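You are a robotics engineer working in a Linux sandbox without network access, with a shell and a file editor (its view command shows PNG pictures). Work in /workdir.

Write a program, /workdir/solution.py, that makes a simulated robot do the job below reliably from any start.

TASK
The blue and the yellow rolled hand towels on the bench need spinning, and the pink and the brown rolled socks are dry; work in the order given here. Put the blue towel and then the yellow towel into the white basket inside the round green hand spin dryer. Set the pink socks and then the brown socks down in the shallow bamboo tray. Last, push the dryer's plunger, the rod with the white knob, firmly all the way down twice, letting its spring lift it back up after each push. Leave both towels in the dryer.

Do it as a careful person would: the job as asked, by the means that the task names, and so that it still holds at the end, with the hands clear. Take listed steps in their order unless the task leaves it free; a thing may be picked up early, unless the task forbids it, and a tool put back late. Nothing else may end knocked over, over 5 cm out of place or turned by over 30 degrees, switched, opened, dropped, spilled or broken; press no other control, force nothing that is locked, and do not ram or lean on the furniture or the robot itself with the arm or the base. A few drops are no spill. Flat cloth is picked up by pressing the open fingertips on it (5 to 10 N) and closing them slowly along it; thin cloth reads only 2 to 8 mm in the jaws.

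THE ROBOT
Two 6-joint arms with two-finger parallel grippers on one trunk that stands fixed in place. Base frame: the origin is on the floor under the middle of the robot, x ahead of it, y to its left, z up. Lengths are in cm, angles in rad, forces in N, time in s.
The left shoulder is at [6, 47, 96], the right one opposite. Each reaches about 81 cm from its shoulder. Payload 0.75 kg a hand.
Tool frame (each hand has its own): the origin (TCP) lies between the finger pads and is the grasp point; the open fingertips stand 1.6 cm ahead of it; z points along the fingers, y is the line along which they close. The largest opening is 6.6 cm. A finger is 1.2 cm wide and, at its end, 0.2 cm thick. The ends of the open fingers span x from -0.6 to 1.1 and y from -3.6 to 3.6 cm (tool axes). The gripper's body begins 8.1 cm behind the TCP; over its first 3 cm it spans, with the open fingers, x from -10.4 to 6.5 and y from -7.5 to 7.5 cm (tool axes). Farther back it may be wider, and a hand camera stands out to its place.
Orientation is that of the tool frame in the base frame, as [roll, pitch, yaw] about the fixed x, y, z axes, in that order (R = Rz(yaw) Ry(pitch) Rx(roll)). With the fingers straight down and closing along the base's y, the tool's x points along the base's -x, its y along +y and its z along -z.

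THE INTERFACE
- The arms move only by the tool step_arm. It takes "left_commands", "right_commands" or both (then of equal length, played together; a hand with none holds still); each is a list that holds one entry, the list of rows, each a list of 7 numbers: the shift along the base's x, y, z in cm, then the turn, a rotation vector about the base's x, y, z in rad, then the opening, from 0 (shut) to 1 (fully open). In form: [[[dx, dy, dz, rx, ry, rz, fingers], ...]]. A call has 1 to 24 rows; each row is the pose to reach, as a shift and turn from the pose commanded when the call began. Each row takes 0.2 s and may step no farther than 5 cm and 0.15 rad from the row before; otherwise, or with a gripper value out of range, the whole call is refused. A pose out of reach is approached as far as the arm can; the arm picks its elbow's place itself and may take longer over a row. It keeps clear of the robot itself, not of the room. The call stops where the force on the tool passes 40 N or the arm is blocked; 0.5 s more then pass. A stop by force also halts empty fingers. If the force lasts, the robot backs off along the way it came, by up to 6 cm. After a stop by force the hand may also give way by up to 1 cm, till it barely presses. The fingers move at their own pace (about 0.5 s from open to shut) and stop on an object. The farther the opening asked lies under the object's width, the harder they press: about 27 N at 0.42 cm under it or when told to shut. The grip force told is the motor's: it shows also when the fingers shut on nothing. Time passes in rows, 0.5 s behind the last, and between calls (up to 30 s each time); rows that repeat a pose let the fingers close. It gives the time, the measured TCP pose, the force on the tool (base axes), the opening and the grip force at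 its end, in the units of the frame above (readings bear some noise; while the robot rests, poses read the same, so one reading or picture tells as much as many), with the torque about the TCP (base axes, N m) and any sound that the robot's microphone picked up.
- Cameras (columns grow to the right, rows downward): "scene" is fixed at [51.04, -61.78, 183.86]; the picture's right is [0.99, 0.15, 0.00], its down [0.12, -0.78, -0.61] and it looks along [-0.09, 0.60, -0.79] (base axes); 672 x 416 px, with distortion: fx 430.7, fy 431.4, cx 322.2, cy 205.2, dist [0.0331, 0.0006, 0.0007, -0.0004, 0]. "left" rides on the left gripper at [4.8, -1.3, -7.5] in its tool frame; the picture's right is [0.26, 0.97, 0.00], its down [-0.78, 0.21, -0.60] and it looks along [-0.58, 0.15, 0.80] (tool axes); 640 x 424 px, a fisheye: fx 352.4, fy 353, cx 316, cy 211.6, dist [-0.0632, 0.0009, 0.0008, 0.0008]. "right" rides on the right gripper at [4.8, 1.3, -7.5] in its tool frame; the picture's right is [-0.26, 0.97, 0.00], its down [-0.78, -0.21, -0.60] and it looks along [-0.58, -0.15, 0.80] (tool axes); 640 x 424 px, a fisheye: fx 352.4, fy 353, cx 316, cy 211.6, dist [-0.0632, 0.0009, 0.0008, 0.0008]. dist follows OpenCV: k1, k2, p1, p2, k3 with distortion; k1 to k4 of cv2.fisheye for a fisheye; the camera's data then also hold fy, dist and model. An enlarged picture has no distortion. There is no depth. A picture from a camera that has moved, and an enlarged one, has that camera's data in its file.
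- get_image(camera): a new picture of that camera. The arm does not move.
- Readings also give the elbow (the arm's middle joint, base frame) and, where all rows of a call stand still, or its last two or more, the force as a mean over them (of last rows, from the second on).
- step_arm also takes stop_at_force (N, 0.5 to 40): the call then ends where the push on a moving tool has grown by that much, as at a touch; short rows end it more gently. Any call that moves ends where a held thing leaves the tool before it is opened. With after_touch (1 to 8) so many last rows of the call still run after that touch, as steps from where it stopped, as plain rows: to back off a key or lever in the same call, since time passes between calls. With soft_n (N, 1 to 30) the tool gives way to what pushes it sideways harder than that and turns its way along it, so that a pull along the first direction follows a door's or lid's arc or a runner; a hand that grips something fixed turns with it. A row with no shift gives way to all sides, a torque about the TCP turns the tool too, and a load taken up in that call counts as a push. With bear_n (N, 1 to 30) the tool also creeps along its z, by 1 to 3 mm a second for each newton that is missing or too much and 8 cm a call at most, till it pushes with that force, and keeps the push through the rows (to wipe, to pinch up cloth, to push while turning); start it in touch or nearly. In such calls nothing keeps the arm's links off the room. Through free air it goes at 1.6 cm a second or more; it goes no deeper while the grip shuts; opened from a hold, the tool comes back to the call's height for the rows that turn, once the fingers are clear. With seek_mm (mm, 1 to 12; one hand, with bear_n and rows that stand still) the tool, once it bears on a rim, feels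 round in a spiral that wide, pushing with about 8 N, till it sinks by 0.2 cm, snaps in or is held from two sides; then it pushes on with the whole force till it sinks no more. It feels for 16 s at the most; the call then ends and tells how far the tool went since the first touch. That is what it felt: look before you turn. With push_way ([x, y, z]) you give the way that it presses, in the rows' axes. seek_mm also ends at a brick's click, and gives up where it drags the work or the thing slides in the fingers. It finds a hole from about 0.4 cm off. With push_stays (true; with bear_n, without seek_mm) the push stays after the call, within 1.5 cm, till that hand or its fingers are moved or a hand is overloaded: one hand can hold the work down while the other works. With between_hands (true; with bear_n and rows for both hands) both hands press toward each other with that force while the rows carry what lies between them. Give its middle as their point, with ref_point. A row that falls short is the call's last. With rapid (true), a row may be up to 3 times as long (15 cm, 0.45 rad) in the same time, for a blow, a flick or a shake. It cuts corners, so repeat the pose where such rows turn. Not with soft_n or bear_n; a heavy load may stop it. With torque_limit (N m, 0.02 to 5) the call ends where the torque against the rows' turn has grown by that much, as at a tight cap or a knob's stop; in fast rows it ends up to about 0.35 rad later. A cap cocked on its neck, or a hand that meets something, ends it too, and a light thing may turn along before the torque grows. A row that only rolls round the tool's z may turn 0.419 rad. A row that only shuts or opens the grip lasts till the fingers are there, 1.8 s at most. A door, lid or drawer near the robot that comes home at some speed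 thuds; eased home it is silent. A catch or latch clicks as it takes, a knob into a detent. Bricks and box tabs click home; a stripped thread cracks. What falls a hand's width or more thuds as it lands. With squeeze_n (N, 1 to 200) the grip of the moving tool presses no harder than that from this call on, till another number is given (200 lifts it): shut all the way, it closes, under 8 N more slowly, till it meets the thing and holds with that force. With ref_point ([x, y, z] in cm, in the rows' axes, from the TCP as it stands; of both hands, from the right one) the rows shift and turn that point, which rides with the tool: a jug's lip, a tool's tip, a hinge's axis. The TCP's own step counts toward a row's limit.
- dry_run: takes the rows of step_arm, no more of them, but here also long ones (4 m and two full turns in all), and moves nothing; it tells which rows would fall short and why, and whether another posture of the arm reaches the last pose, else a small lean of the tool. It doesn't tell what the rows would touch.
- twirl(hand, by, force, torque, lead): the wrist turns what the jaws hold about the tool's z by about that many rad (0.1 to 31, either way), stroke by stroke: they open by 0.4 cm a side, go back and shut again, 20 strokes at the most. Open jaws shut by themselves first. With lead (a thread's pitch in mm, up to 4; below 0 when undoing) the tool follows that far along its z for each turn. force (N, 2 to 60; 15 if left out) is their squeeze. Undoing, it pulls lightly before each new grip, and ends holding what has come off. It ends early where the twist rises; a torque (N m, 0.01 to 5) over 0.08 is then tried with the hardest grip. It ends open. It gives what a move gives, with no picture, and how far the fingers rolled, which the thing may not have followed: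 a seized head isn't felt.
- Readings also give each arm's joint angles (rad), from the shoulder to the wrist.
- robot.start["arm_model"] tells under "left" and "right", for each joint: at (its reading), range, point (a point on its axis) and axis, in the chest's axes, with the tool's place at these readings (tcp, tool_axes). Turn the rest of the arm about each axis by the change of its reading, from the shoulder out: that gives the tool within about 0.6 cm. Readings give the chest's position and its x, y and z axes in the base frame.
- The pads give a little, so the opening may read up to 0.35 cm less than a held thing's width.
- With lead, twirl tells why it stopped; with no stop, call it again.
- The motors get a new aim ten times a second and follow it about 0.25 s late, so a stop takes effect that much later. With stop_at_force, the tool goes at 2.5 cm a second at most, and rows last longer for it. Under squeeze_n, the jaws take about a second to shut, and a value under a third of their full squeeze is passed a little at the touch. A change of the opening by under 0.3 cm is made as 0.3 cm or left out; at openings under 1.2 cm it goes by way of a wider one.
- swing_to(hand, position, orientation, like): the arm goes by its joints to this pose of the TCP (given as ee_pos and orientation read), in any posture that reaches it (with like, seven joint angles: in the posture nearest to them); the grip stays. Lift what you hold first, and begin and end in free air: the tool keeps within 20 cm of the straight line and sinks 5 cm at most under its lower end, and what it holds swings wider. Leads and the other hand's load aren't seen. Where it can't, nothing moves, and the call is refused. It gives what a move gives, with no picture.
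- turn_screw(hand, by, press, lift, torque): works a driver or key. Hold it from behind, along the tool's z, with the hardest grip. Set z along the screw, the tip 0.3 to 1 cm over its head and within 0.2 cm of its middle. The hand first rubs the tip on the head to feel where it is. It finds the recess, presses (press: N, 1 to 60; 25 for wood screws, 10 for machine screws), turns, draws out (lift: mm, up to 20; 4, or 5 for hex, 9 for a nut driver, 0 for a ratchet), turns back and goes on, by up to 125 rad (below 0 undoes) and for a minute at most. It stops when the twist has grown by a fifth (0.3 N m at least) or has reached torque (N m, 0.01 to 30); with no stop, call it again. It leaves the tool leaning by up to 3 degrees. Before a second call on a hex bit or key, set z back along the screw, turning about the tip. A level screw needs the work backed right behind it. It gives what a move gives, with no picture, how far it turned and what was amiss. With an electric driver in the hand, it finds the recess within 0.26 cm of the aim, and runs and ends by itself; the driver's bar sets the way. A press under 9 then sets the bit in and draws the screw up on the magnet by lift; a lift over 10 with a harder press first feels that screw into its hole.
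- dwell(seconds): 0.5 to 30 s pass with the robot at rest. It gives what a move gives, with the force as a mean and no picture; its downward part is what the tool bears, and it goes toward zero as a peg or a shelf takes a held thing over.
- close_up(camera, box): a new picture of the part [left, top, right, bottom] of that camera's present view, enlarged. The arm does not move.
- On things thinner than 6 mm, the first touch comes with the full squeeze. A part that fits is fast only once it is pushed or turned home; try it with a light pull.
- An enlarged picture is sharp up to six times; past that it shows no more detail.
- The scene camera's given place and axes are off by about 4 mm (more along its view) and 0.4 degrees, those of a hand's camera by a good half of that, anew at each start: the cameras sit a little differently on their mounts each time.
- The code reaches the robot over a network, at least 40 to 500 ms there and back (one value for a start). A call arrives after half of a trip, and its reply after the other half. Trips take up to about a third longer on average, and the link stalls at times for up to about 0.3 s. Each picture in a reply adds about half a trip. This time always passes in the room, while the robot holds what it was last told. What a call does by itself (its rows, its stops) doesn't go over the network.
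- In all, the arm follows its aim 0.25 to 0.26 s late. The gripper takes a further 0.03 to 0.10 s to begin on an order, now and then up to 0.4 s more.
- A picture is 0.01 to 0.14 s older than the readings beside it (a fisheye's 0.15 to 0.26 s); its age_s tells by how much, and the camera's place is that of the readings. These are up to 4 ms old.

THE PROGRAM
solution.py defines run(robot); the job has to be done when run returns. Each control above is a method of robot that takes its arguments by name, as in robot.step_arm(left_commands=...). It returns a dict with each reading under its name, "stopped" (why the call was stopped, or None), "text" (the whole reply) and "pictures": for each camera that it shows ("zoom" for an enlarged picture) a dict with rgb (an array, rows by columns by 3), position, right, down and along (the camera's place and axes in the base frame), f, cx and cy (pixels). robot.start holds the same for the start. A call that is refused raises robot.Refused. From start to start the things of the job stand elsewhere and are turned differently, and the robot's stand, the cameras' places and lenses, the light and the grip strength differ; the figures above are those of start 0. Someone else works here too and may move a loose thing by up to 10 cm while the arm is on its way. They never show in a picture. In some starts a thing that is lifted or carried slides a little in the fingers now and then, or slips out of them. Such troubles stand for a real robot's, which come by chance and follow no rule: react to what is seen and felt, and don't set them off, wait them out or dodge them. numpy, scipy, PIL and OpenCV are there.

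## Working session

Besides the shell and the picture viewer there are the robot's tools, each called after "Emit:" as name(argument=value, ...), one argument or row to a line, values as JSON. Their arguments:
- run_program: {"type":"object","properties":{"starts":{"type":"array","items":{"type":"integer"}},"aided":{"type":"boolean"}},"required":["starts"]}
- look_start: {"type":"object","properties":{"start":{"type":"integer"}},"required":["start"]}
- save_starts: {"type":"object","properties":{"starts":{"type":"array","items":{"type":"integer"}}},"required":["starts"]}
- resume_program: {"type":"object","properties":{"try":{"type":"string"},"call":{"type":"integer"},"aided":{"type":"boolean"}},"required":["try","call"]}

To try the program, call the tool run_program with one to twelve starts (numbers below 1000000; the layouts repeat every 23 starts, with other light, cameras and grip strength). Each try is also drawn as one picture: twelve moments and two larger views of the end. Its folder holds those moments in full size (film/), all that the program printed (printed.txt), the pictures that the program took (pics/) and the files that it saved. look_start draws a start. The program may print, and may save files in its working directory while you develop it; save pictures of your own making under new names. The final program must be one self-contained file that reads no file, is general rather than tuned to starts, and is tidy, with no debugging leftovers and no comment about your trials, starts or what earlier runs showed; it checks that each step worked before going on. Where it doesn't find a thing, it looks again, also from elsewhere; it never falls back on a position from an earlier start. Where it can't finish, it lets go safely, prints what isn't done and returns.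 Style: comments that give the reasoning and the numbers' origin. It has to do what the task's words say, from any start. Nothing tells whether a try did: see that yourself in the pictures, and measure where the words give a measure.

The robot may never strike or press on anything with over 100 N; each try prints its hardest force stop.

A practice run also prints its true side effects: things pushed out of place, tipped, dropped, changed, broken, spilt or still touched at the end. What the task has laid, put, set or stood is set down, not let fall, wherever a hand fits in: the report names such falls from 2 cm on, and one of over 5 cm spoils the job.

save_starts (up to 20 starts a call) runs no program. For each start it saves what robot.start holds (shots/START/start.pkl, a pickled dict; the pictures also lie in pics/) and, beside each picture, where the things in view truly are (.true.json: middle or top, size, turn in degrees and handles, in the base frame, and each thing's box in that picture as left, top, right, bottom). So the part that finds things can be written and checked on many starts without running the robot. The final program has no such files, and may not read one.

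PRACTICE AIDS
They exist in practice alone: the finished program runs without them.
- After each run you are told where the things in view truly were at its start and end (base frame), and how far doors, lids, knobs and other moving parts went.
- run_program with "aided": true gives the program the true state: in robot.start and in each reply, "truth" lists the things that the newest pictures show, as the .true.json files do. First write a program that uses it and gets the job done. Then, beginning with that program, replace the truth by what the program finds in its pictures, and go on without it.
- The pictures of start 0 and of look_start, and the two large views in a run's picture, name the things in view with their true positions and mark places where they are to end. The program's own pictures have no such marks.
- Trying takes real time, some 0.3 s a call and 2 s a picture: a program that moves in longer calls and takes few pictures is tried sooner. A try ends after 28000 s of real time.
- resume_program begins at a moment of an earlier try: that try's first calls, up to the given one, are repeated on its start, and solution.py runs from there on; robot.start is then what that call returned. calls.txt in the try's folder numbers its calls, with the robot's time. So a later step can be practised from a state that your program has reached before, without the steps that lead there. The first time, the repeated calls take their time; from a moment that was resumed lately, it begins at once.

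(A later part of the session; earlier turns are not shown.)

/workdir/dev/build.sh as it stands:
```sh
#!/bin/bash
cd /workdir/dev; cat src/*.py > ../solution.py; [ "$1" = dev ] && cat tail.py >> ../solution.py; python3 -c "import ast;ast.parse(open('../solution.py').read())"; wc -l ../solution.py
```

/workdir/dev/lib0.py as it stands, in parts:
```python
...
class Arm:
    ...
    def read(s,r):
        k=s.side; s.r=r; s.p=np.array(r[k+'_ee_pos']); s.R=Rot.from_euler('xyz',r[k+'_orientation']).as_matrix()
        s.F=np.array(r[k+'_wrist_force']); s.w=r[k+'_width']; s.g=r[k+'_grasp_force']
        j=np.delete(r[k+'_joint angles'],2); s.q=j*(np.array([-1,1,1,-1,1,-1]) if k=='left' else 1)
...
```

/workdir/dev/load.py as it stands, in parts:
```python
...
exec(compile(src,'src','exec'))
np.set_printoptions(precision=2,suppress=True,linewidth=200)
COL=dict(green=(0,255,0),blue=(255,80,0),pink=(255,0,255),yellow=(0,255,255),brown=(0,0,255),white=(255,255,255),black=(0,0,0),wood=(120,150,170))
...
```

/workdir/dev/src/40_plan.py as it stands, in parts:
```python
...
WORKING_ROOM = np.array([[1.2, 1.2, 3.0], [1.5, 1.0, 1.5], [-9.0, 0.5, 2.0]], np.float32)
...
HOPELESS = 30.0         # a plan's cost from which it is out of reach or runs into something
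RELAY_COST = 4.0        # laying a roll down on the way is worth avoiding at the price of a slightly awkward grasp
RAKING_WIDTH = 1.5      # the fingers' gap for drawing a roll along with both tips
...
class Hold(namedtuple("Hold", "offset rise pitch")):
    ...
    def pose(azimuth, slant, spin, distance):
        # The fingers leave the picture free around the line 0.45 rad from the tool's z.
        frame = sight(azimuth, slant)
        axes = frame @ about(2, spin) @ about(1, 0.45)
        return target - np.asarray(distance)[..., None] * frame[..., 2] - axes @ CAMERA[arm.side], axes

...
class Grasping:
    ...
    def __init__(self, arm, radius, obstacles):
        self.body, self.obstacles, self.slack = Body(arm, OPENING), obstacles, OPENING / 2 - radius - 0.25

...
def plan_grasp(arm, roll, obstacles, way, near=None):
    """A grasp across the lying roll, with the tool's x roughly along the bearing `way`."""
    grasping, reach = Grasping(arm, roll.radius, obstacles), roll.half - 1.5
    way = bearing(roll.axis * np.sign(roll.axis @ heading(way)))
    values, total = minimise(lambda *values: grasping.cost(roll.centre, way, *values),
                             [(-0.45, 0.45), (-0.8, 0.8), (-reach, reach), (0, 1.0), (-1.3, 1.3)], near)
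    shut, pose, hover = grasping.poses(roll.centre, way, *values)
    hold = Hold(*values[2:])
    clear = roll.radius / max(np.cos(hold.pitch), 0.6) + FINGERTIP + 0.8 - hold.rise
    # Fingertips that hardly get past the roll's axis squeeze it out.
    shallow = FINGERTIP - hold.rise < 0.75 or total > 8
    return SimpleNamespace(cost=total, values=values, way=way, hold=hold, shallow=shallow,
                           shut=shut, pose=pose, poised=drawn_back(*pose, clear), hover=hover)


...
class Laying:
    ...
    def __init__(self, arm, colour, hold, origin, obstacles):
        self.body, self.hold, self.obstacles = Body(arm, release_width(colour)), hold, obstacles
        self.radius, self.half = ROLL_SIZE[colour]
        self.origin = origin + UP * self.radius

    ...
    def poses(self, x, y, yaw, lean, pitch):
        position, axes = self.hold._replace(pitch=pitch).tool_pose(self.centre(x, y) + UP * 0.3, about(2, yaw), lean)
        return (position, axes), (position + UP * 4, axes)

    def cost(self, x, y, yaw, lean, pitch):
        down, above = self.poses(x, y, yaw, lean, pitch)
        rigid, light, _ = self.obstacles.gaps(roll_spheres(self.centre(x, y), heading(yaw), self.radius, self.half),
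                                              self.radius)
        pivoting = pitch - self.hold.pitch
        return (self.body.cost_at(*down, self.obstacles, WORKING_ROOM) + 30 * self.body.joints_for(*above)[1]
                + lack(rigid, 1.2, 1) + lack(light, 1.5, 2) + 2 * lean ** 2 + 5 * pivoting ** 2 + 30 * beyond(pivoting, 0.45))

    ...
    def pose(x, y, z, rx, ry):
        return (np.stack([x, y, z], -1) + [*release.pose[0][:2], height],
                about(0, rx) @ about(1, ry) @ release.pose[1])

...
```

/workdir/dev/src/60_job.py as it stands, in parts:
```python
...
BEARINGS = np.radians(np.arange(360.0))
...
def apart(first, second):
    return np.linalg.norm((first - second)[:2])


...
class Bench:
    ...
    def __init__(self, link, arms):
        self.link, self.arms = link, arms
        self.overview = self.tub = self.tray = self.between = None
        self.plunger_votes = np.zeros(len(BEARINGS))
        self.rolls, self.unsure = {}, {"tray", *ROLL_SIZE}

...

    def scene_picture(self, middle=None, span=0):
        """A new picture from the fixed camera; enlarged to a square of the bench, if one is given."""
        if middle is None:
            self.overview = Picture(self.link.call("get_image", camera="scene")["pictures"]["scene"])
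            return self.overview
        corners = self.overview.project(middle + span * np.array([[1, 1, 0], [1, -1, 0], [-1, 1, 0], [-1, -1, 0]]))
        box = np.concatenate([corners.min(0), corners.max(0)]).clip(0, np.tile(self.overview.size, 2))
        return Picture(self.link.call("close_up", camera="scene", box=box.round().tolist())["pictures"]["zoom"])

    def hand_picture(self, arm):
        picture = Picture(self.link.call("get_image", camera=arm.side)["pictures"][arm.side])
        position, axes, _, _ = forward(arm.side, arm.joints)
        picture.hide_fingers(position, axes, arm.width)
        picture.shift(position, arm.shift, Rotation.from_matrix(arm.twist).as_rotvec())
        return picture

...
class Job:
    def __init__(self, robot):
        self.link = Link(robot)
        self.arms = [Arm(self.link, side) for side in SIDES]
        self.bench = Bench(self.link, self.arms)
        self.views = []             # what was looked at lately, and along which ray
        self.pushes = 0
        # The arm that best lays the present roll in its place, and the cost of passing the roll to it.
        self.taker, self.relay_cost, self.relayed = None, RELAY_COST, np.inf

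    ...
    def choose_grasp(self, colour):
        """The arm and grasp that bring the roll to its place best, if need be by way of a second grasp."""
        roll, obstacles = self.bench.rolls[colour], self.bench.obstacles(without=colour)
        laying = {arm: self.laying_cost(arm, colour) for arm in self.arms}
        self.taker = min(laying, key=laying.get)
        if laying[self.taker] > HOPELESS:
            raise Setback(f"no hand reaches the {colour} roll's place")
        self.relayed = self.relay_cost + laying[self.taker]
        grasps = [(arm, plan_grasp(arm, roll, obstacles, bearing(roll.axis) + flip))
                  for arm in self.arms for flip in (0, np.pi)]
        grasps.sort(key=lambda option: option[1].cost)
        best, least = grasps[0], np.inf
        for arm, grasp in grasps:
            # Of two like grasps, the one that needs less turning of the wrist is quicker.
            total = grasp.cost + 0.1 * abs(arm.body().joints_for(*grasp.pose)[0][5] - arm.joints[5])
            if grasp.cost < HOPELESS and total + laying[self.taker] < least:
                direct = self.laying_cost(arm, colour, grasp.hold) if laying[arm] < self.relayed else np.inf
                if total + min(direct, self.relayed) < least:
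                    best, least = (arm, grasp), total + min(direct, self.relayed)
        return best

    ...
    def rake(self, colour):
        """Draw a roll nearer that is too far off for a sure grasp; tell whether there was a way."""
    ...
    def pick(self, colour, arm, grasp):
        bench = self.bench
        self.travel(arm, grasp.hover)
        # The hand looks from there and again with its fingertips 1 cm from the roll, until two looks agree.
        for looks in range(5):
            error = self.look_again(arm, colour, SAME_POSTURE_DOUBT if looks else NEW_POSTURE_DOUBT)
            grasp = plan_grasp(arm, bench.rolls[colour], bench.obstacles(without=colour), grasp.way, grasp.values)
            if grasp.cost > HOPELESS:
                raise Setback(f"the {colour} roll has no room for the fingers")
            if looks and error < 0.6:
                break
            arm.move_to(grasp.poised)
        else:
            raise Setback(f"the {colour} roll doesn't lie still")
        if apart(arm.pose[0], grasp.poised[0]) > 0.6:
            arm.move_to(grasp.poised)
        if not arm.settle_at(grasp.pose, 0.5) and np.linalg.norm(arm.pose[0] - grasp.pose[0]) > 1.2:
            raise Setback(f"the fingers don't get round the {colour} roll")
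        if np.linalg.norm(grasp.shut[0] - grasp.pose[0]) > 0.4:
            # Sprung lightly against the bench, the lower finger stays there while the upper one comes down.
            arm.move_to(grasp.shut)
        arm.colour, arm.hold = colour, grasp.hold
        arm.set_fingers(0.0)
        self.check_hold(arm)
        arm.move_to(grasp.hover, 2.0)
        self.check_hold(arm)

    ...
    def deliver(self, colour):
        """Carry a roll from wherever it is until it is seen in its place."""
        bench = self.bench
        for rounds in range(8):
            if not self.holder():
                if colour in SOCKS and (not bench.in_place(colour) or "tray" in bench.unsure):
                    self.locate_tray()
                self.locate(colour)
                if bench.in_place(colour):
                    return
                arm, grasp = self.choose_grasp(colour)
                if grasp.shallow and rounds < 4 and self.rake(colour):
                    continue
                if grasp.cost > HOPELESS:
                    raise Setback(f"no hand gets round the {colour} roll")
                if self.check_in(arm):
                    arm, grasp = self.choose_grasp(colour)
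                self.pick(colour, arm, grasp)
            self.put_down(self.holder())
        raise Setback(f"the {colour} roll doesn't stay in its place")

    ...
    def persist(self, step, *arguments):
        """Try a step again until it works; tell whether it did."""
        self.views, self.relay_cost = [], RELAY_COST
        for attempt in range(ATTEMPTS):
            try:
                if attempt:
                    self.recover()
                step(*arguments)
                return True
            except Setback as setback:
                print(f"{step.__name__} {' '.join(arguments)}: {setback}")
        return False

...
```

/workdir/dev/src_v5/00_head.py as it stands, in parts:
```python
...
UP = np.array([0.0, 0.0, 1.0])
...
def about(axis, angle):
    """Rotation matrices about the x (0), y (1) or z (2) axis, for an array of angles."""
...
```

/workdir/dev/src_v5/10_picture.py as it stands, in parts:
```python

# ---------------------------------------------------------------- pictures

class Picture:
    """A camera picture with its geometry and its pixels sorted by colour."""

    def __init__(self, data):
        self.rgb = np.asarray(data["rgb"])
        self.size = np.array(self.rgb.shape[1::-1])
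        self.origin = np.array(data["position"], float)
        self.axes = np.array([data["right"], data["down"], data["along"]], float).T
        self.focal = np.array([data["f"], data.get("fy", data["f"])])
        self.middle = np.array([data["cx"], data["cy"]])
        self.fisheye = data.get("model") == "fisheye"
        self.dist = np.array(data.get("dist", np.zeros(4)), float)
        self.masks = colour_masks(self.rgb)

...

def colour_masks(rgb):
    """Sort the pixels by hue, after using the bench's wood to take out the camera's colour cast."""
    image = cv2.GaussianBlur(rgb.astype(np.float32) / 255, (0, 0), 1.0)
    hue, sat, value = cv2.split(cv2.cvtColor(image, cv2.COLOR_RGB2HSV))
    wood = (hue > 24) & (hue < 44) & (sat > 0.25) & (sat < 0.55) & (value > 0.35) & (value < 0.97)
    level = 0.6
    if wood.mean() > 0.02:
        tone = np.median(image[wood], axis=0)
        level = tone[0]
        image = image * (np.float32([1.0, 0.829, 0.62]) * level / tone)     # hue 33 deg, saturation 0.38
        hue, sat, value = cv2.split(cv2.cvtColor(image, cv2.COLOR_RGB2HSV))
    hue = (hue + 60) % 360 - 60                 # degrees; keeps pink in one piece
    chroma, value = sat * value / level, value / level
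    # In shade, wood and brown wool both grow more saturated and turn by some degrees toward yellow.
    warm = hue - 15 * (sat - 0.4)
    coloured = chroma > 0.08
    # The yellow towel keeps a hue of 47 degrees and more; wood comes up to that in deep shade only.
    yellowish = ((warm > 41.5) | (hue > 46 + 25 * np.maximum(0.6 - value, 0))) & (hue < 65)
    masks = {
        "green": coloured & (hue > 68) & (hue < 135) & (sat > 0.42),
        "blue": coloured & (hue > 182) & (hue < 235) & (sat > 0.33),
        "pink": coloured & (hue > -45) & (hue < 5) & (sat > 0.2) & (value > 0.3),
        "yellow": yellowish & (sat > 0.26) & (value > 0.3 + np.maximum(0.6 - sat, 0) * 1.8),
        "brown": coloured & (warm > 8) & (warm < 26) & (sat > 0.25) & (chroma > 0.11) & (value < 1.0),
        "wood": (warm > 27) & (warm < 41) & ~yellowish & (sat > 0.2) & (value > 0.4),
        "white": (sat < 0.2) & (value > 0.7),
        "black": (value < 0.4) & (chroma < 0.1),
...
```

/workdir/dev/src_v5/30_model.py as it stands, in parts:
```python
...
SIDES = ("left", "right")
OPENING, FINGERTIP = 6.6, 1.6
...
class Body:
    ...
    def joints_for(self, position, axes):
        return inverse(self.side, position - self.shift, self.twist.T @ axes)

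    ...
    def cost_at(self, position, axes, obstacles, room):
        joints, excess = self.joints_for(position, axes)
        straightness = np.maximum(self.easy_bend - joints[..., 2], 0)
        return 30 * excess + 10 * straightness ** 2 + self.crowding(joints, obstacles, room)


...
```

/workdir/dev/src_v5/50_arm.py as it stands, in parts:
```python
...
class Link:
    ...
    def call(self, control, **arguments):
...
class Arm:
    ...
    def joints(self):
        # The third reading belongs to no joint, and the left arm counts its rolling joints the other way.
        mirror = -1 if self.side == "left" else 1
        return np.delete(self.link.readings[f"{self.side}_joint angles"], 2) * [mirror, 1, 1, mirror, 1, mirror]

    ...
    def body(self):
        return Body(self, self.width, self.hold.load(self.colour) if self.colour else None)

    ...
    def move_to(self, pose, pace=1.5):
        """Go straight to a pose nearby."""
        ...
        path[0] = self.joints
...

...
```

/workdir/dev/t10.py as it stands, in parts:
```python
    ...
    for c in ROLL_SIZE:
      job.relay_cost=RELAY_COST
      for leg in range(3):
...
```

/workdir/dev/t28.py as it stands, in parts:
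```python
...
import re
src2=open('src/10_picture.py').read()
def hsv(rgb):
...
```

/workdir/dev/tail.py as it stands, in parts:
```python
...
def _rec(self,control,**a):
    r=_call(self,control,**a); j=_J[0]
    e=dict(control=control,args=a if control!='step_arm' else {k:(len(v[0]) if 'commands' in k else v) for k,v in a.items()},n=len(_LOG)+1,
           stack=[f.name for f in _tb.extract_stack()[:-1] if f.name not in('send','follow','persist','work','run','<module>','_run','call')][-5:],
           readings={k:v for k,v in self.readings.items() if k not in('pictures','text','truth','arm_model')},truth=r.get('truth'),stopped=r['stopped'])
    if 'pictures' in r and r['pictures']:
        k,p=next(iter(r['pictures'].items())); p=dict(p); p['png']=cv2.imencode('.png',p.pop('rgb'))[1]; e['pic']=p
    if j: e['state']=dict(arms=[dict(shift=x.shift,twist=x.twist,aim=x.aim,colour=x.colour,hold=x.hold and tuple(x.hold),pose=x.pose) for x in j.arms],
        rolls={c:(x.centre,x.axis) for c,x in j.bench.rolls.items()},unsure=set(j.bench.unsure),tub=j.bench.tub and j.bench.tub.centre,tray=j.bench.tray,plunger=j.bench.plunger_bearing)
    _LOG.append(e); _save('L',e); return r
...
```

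```bash
cd /workdir/dev; python - <<'EOF'
def sub(p,*pairs):
    s=open(p).read()
    for a,b in pairs:
        assert s.count(a)==1,(p,a,s.count(a)); s=s.replace(a,b)
    open(p,'w').write(s)
sub('src/10_picture.py',
("    def __init__(self, data):","    def __init__(self, data, tones):"),
("colour_masks(self.rgb)","colour_masks(self.rgb, tones)"),
('''def colour_masks(rgb):
    """Sort the pixels by hue, after using the bench's wood to take out the camera's colour cast."""
''','''def colour_masks(rgb, tones):
    """Sort the pixels by hue, after using the bench's wood to take out the camera's colour cast.

    `tones` gathers the wood's colour from all of this camera's pictures, since one that is full of shade
    or of a warmly lit wall would mislead.
    """
'''),
('''    level = 0.6
    if wood.mean() > 0.02:
        tone = np.median(image[wood], axis=0)
        level = tone[0]
        image = image * (np.float32([1.0, 0.829, 0.62]) * level / tone)     # hue 33 deg, saturation 0.38
        hue, sat, value = cv2.split(cv2.cvtColor(image, cv2.COLOR_RGB2HSV))
''','''    if wood.mean() > 0.02:
        red, green, blue = np.median(image[wood], axis=0)
        tones.append((red, green / red, blue / red))
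    level, green, blue = np.median(tones or [WOOD_TONE], axis=0)
    image *= np.float32([1, WOOD_TONE[1] / green, WOOD_TONE[2] / blue])
    hue, sat, value = cv2.split(cv2.cvtColor(image, cv2.COLOR_RGB2HSV))
'''),
('''    # The yellow towel keeps a hue of 47 degrees and more; wood comes up to that in deep shade only.
    yellowish = ((warm > 41.5) | (hue > 46 + 25 * np.maximum(0.6 - value, 0))) & (hue < 65)
''','''    # The yellow towel keeps a hue of 44 degrees and more; wood comes up to that in deep shade only.
    yellowish = (hue > 41.5 + 12 * np.maximum(0.9 - value, 0)) & (hue < 65)
'''),
('''# ---------------------------------------------------------------- pictures

''','''# ---------------------------------------------------------------- pictures

# The bench in neutral light: red, and green and blue as shares of it (hue 33 degrees, saturation 0.38).
WOOD_TONE = (0.6, 0.829, 0.62)


'''))
sub('src/60_job.py',
("        self.plunger_votes = np.zeros(len(BEARINGS))\n","        self.tones = {camera: [] for camera in (\"scene\", *SIDES)}\n        self.plunger_votes = np.zeros(len(BEARINGS))\n"),
('''    def scene_picture(self''','''    def picture(self, camera, **box):
        reply = self.link.call("close_up" if box else "get_image", camera=camera, **box)
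        return Picture(reply["pictures"]["zoom" if box else camera], self.tones[camera])

    def scene_picture(self'''),
('''Picture(self.link.call("get_image", camera="scene")["pictures"]["scene"])''','''self.picture("scene")'''),
('''Picture(self.link.call("close_up", camera="scene", box=box.round().tolist())["pictures"]["zoom"])''','''self.picture("scene", box=box.round().tolist())'''),
('''Picture(self.link.call("get_image", camera=arm.side)["pictures"][arm.side])''','''self.picture(arm.side)'''),
('''        self.pushes = 0
''','''        self.wariness = {}          # for each arm, a factor on a grasp's cost that grows when one misses
        self.pushes = 0
'''),
('''            total = grasp.cost + 0.1 * abs(arm.body().joints_for(*grasp.pose)[0][5] - arm.joints[5])
''','''            total = (self.wariness[arm] * grasp.cost
                     + 0.1 * abs(arm.body().joints_for(*grasp.pose)[0][5] - arm.joints[5]))
'''),
('''        if apart(arm.pose[0], grasp.poised[0]) > 0.6:
            arm.move_to(grasp.poised)
        if not arm.settle_at''','''        try:
            self.close_on(colour, arm, grasp)
        except Setback:
            self.wariness[arm] *= 3
            raise

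    def close_on(self, colour, arm, grasp):
        """Bring the open fingers round the roll, shut them and lift it."""
        if apart(arm.pose[0], grasp.poised[0]) > 0.6:
            arm.move_to(grasp.poised)
        if not arm.settle_at'''),
('''                if grasp.shallow and rounds < 4 and self.rake(colour):
''','''                unsafe = grasp.shallow or self.wariness[arm] * grasp.cost > AWKWARD
                if unsafe and rounds < 4 and self.rake(colour):
'''),
("        self.views, self.relay_cost = [], RELAY_COST\n","        self.views, self.wariness, self.relay_cost = [], dict.fromkeys(self.arms, 1), RELAY_COST\n"))
sub('src/40_plan.py',
("    shallow = FINGERTIP - hold.rise < 0.75 or total > 8\n","    shallow = FINGERTIP - hold.rise < 0.75\n"),
("RELAY_COST = 4.0 ","AWKWARD = 8.0           # a grasp's cost from which the hand lies flat or is cramped\nRELAY_COST = 4.0 "),
('''        return (position, axes), (position + UP * 4, axes)
''','''        # A leaning hand that rose straight up would roll the roll away with its lower finger.
        return (position, axes), (position - 4 * (axes @ about(1, -pitch))[..., 2], axes)
'''),
('''        return (self.body.cost_at(*down, self.obstacles, WORKING_ROOM) + 30 * self.body.joints_for(*above)[1]
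''','''        return (np.maximum(*(self.body.cost_at(*pose, self.obstacles, WORKING_ROOM) for pose in (down, above)))
'''))
sub('load.py',("np.set_printoptions","Picture.__init__.__defaults__=(None,)\n_cm=colour_masks\ncolour_masks=lambda rgb,tones=None:_cm(rgb,[] if tones is None else tones)\nnp.set_printoptions"))
s=open('tail.py').read().replace("'_run','call')","'_run','call','picture')"); open('tail.py','w').write(s)
EOF
sed -i 's/job.relay_cost=RELAY_COST/job.relay_cost=RELAY_COST; job.wariness=dict.fromkeys(job.arms,1)/' t10.py; tail -15 t10.py; (timeout 570 python t10.py 0 5 10 11 16 > o1.txt & timeout 570 python t10.py 17 20 21 3 22 > o2.txt; wait); cut -c1-230 o1.txt o2.txt
```

```text
                rl=plan_relay(arm,job.taker,c,arm.hold,B.between,B.obstacles())
                if rl.cost<HOPELESS and job.relayed+rl.cost<p.cost: kind=f'RELAY({p.cost:.0f})'; p=rl; s=B.between; job.relay_cost*=4
            d=np.degrees(p.values)
            o+=f' |{kind} c{p.cost:.0f} {p.values[0]:.0f},{p.values[1]:.0f} l{d[3]:.0f} p{d[4]:.0f}'+mg(arm,Body(arm,release_width(c)),p.pose,B.obstacles())
            e=plan_entry(arm,p,s.entry,B.obstacles()); o+=go(job,arm,e)+go(job,arm,p.above)
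            B.rolls[c]=p.roll; arm.colour=None; job.link.readings[arm.side+'_width']=release_width(c); o+=go(job,arm,e)
            if kind=='put':
                v=plan_view(arm,s.middle,B.tub,B.obstacles()); o+=f' view c{v.cost:.0f} {np.degrees(np.arccos(-v.ray[2])):.0f}'+go(job,arm,v.pose)
        except Setback as e:
            o+=f' SETBACK {e}'
            for a in job.arms: a.colour=None
            B.rolls.pop(c)
            B.unsure.add(c)
        print(o.replace('  ',' '),flush=True)
        if c in B.unsure or B.in_place(c): break
0 bl 4s r c1 k-5 l12 p-39 o0.3 u0.4(b0.0 r4.4 l5.5 f0.3 e0.8)> |put c2 2,-2 l17 p-16(b0.0 r2.2 l9.0 f0.4 e0.9)>>> view c1 13>
0 ye 1s l c0 k0 l-0 p-24 o0.2 u0.2(b0.0 r8.2 l4.3 f0.6 e0.9)>> |RELAY(98) c2 -12,2 l6 p-27(b0.0 r4.3 l4.2 f0.7 e1.1)>>>
0 ye 3s r c2 k1 l-8 p-53 o0.8 u0.2(b0.0 r2.9 l3.4 f0.4 e0.8)>> |put c7 0,3 l-12 p-27(b0.0 r1.4 l0.2 f0.4 e1.2)>>[0.9@59s0,3.1 OV0.0 L14]> view c1 13>
0 pi 3s l c0 k-0 l0 p-0 o-0.0 u0.2(b0.0 r9.0 l1.3 f1.3 e1.1)>> |put c1 -0,-4 l23 p-17(b0.0 r9.0 l2.5 f0.4 e0.8)>>> view c1 22>
0 br 3s l c0 k-0 l-0 p-0 o-0.0 u0.2(b0.0 r9.0 l6.1 f1.3 e1.4)> |put c1 -0,4 l17 p-10(b0.0 r9.0 l1.8 f0.6 e0.9)>>> view c1 18>
5 bl 3s r c0 k0 l0 p0 o-0.0 u0.2(b0.0 r6.1 l6.1 f0.6 e1.4)> |put c2 1,3 l-17 p-13(b0.0 r2.2 l7.7 f0.2 e1.9)>>> view c0 10>
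5 ye 3s r c6 k9 l38 p49 o-2.8 u0.5(b0.0 r2.2 l1.4 f0.1 e0.7)> |RELAY(25) c0 -10,5 l-1 p47(b0.0 r9.0 l4.4 f1.8 e1.6)>>>
5 ye 2s r c0 k-0 l1 p2 o0.0 u0.2(b0.0 r6.1 l4.0 f0.6 e1.1)> |put c2 -1,-3 l17 p-6(b0.0 r2.0 l0.8 f0.2 e1.8)>>> view c0 12>
5 pi 3s l c0 k0 l-2 p-4 o0.0 u0.2(b0.0 r9.0 l2.7 f1.2 e1.1)>> |put c1 -0,4 l6 p-16(b0.0 r9.0 l1.7 f1.3 e0.9)>>> view c1 19>
5 br 2s l c0 k0 l-0 p-0 o0.0 u0.2(b0.0 r9.0 l9.0 f1.3 e1.9)> |put c1 -1,-4 l-22 p11(b0.0 r9.0 l0.8 f0.5 e0.8)>>> view c0 12>
10 bl 2s r c2 k-5 l19 p-19 o-0.0 u0.6(b0.0 r3.2 l3.4 f0.1 e0.7)> |put c1 2,3 l-17 p-14(b0.0 r2.3 l9.0 f0.6 e1.6)>>> view c0 12>
10 ye 1s l c1 k1 l-5 p-46 o0.5 u0.2(b0.0 r9.0 l2.6 f0.5 e0.8)>> |RELAY(398) c0 -11,3 l7 p-46(b0.0 r4.7 l9.0 f0.8 e1.1)>>>
10 ye 2s r c0 k-0 l-4 p-23 o0.4 u0.2(b0.0 r2.9 l9.0 f0.4 e0.9)>> |put c2 1,-3 l20 p-12(b0.0 r2.3 l0.7 f0.1 e1.4)>>> view c1 12>
10 pi 3s l c0 k0 l-3 p-4 o0.0 u0.2(b0.0 r9.0 l2.1 f1.1 e1.1)>> |put c1 -0,-4 l22 p-26(b0.0 r9.0 l2.4 f0.4 e0.8)>>> view c1 22>
10 br 2s l c0 k-0 l-0 p0 o0.0 u0.2(b0.0 r9.0 l7.9 f1.3 e1.5)> |put c1 -0,3 l21 p-16(b0.0 r9.0 l1.5 f0.5 e0.8)>>> view c1 20>
11 bl 3s l c0 k-1 l5 p-13 o0.3 u0.2(b0.0 r2.9 l2.1 f0.4 e1.7)> |put c5 -1,-3 l15 p-28(b0.0 r1.1 l9.0 f0.3 e0.7)>>> view c2 15>
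11 ye 2s l c4 k-2 l-34 p2 o0.1 u1.0(b0.0 r2.8 l5.2 f0.0 e0.7)> |put c5 4,1 l-25 p-23(b0.0 r1.6 l1.1 f0.6 e0.7)>>> view c2 15>
11 pi 4s l c0 k0 l-0 p-0 o-0.0 u0.2(b0.0 r9.0 l4.2 f1.3 e2.0)> |put c0 -0,4 l-14 p-1(b0.0 r8.7 l2.1 f0.8 e1.2)>>> view c0 18>
11 br 2s l c0 k-0 l-0 p0 o0.0 u0.2(b0.0 r9.0 l9.0 f1.3 e2.2)> |put c0 -0,-3 l-2 p1(b0.0 r8.3 l1.0 f1.5 e1.1)>>> view c0 13>
16 bl 2s r c1 k-3 l11 p-38 o0.1 u0.3(b0.0 r4.9 l7.3 f0.2 e0.8)> |put c2 3,-2 l18 p-16(b0.0 r2.3 l9.0 f0.3 e0.9)>>> view c1 13>
16 ye 1s l c1 k-1 l6 p-34 o0.3 u0.2(b0.0 r5.8 l4.2 f0.4 e0.9)>> |RELAY(96) c3 -12,1 l8 p-20(b0.0 r4.3 l3.8 f0.6 e1.1)>>>
16 ye 2s r c2 k1 l-8 p-53 o0.9 u0.2(b0.0 r2.9 l3.3 f0.4 e0.8)>> |put c7 -0,3 l-12 p-27(b0.0 r1.3 l0.2 f0.4 e1.2)>>[0.9@59s0,3.1 OV0.0 L14]> view c1 13>
16 pi 2s l c0 k-0 l-0 p0 o0.0 u0.2(b0.0 r9.0 l3.2 f1.3 e1.4)>> |put c1 -0,-4 l18 p-19(b0.0 r9.0 l2.2 f0.6 e0.8)>>> view c1 21>
16 br 1s l c0 k0 l0 p-0 o0.0 u0.2(b0.0 r9.0 l8.0 f1.3 e1.7)> |put c1 -0,3 l19 p-11(b0.0 r9.0 l1.4 f0.6 e0.9)>>> view c1 19>
17 bl 2s l c0 k0 l-0 p-12 o0.2 u0.2(b0.0 r9.0 l0.9 f0.6 e1.0)> |RELAY(111) c3 -12,-2 l2 p-19(b0.0 r3.6 l3.3 f0.8 e1.2)>>>
17 bl 4s r c2 k0 l-6 p-53 o0.8 u0.2(b0.0 r2.9 l2.4 f0.5 e0.8)>> |put c6 -2,3 l-17 p-28(b0.0 r1.2 l9.0 f0.2 e1.2)>>[1.0@59s0,5.6 OV0.0 L16]> view c1 12>
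17 ye 2s l c1 k1 l8 p-41 o0.7 u0.3(b0.0 r9.0 l1.1 f0.4 e0.8)>> |RELAY(107) c2 -12,-4 l6 p-34(b0.0 r3.8 l2.6 f0.8 e1.4)>>>
17 ye 3s r c2 k2 l-10 p-52 o0.9 u0.2(b0.0 r2.9 l2.0 f0.4 e0.8)>> |put c6 4,0 l17 p-26(b0.0 r1.5 l0.4 f0.2 e1.3)>>[1.0@58s0,2.2 OV0.0 L14]> view c1 12>
17 pi 3s l c0 k-0 l1 p-5 o0.0 u0.2(b0.0 r9.0 l2.2 f1.2 e1.0)>> |put c1 -0,-4 l11 p-18(b0.0 r9.0 l2.0 f1.0 e1.0)>>> view c1 22>
17 br 2s l c0 k-0 l-0 p-0 o-0.0 u0.2(b0.0 r9.0 l8.0 f1.3 e1.7)> |put c1 -0,4 l-14 p9(b0.0 r9.0 l1.9 f0.9 e0.9)>>> view c0 7>
20 bl 3s r c0 k-1 l4 p-16 o0.3 u0.2(b0.0 r2.9 l2.6 f0.4 e1.6)> |put c1 -2,-2 l17 p-13(b0.0 r2.3 l9.0 f0.2 e1.8)>>> view c0 6>
20 ye 2s r c28 k26 l-46 p-38 o-2.5 u1.0(b0.0 r-0.1 l9.0 f-0.2 e0.5)> |put c1 3,2 l17 p-27(b0.0 r2.5 l0.8 f1.0 e1.9)>>> view c0 6>
20 pi 2s l c0 k-0 l-3 p10 o-0.0 u0.2(b0.0 r9.0 l9.0 f1.2 e1.0)>> |put c1 -0,-4 l23 p-13(b0.0 r9.0 l2.5 f0.3 e0.8)>>> view c1 18>
20 br 2s l c0 k0 l-0 p-0 o0.0 u0.2(b0.0 r9.0 l2.4 f1.3 e1.5)> |put c0 -0,3 l16 p-5(b0.0 r9.0 l1.0 f0.7 e0.9)>>> view c0 17>
21 bl 4s l c0 k-1 l-6 p4 o-0.4 u0.3(b0.0 r4.7 l0.9 f0.4 e2.1)> |put c3 3,1 l-18 p-19(b0.0 r2.1 l9.0 f0.2 e0.8)>>> view c1 13>
21 ye 2s l c0 k0 l3 p-29 o0.3 u0.2(b0.0 r3.0 l9.0 f0.5 e1.1)> |put c3 -2,-3 l18 p-14(b0.0 r1.9 l0.7 f0.1 e0.8)>>> view c1 13>
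21 pi 4s l c0 k-0 l-0 p-0 o0.0 u0.2(b0.0 r9.0 l3.3 f1.3 e2.4)> |put c0 -0,-4 l5 p-1(b0.0 r8.6 l1.8 f1.3 e1.7)>>> view c0 11>
21 br 2s l c0 k-0 l-0 p0 o0.0 u0.2(b0.0 r9.0 l4.8 f1.3 e2.3)> |put c0 -0,3 l2 p-1(b0.0 r8.6 l1.0 f1.5 e1.8)>>> view c0 13>
3 bl 3s l c0 k0 l-0 p-0 o-0.0 u0.2(b0.0 r9.0 l5.5 f0.6 e1.4)> |RELAY(119) c0 -12,-4 l6 p-1(b0.0 r4.2 l3.2 f0.7 e1.0)>>>
3 bl 4s r c0 k-0 l-0 p-24 o0.3 u0.2(b0.0 r2.9 l2.3 f0.6 e0.9)>> |put c2 -3,-1 l-18 p-14(b0.0 r2.3 l9.0 f0.1 e1.1)>>> view c0 8>
3 ye 2s l c0 k0 l-3 p-30 o0.3 u0.2(b0.0 r9.0 l7.7 f0.5 e0.9)>> |RELAY(107) c0 -12,-3 l-4 p-31(b0.0 r3.3 l3.3 f0.8 e1.1)>>>
3 ye 3s r c0 k0 l-5 p-23 o0.2 u0.2(b0.0 r3.0 l2.4 f0.4 e0.9)>> |put c2 3,0 l-19 p-11(b0.0 r2.1 l0.7 f0.1 e1.4)>>> view c0 5>
3 pi 3s l c0 k-0 l0 p-0 o-0.0 u0.2(b0.0 r9.0 l4.5 f1.3 e1.5)>> |put c0 -0,-4 l9 p-7(b0.0 r9.0 l1.9 f1.1 e1.0)>>> view c1 19>
3 br 2s l c0 k-0 l-0 p0 o-0.0 u0.2(b0.0 r9.0 l6.7 f1.3 e1.9)> |put c0 -0,3 l5 p-3(b0.0 r9.0 l0.9 f1.3 e1.0)>>> view c0 17>
22 bl 3s r c4 k-3 l28 p-16 o0.1 u0.9(b0.0 r2.8 l4.0 f0.0 e0.7)> |put c1 1,3 l-17 p-13(b0.0 r2.4 l7.6 f0.8 e1.4)>>> view c0 12>
22 ye 1s l c2 k-4 l0 p48 o-0.8 u0.3(b0.0 r9.0 l0.7 f1.2 e0.8)>> |RELAY(131) c1 -12,2 l-1 p46(b0.0 r3.9 l4.1 f1.5 e1.1)>>>
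22 ye 2s r c0 k0 l-5 p-30 o0.3 u0.2(b0.0 r2.9 l2.9 f0.4 e0.9)>> |put c2 1,-3 l20 p-14(b0.0 r2.3 l0.6 f0.1 e1.3)>>> view c1 12>
22 pi 2s l c0 k0 l0 p-0 o-0.0 u0.2(b0.0 r9.0 l4.0 f1.3 e1.5)>> |put c1 0,-4 l20 p-9(b0.0 r9.0 l2.3 f0.5 e0.9)>>> view c1 19>
22 br 1s l c0 k-0 l-0 p0 o-0.0 u0.2(b0.0 r9.0 l3.5 f1.3 e1.6)> |put c0 -0,3 l-11 p7(b0.0 r9.0 l0.9 f1.0 e0.9)>>> view c0 6>
```

```bash
cd /workdir/dev; ./build.sh dev
```

```text
1752 ../solution.py
```

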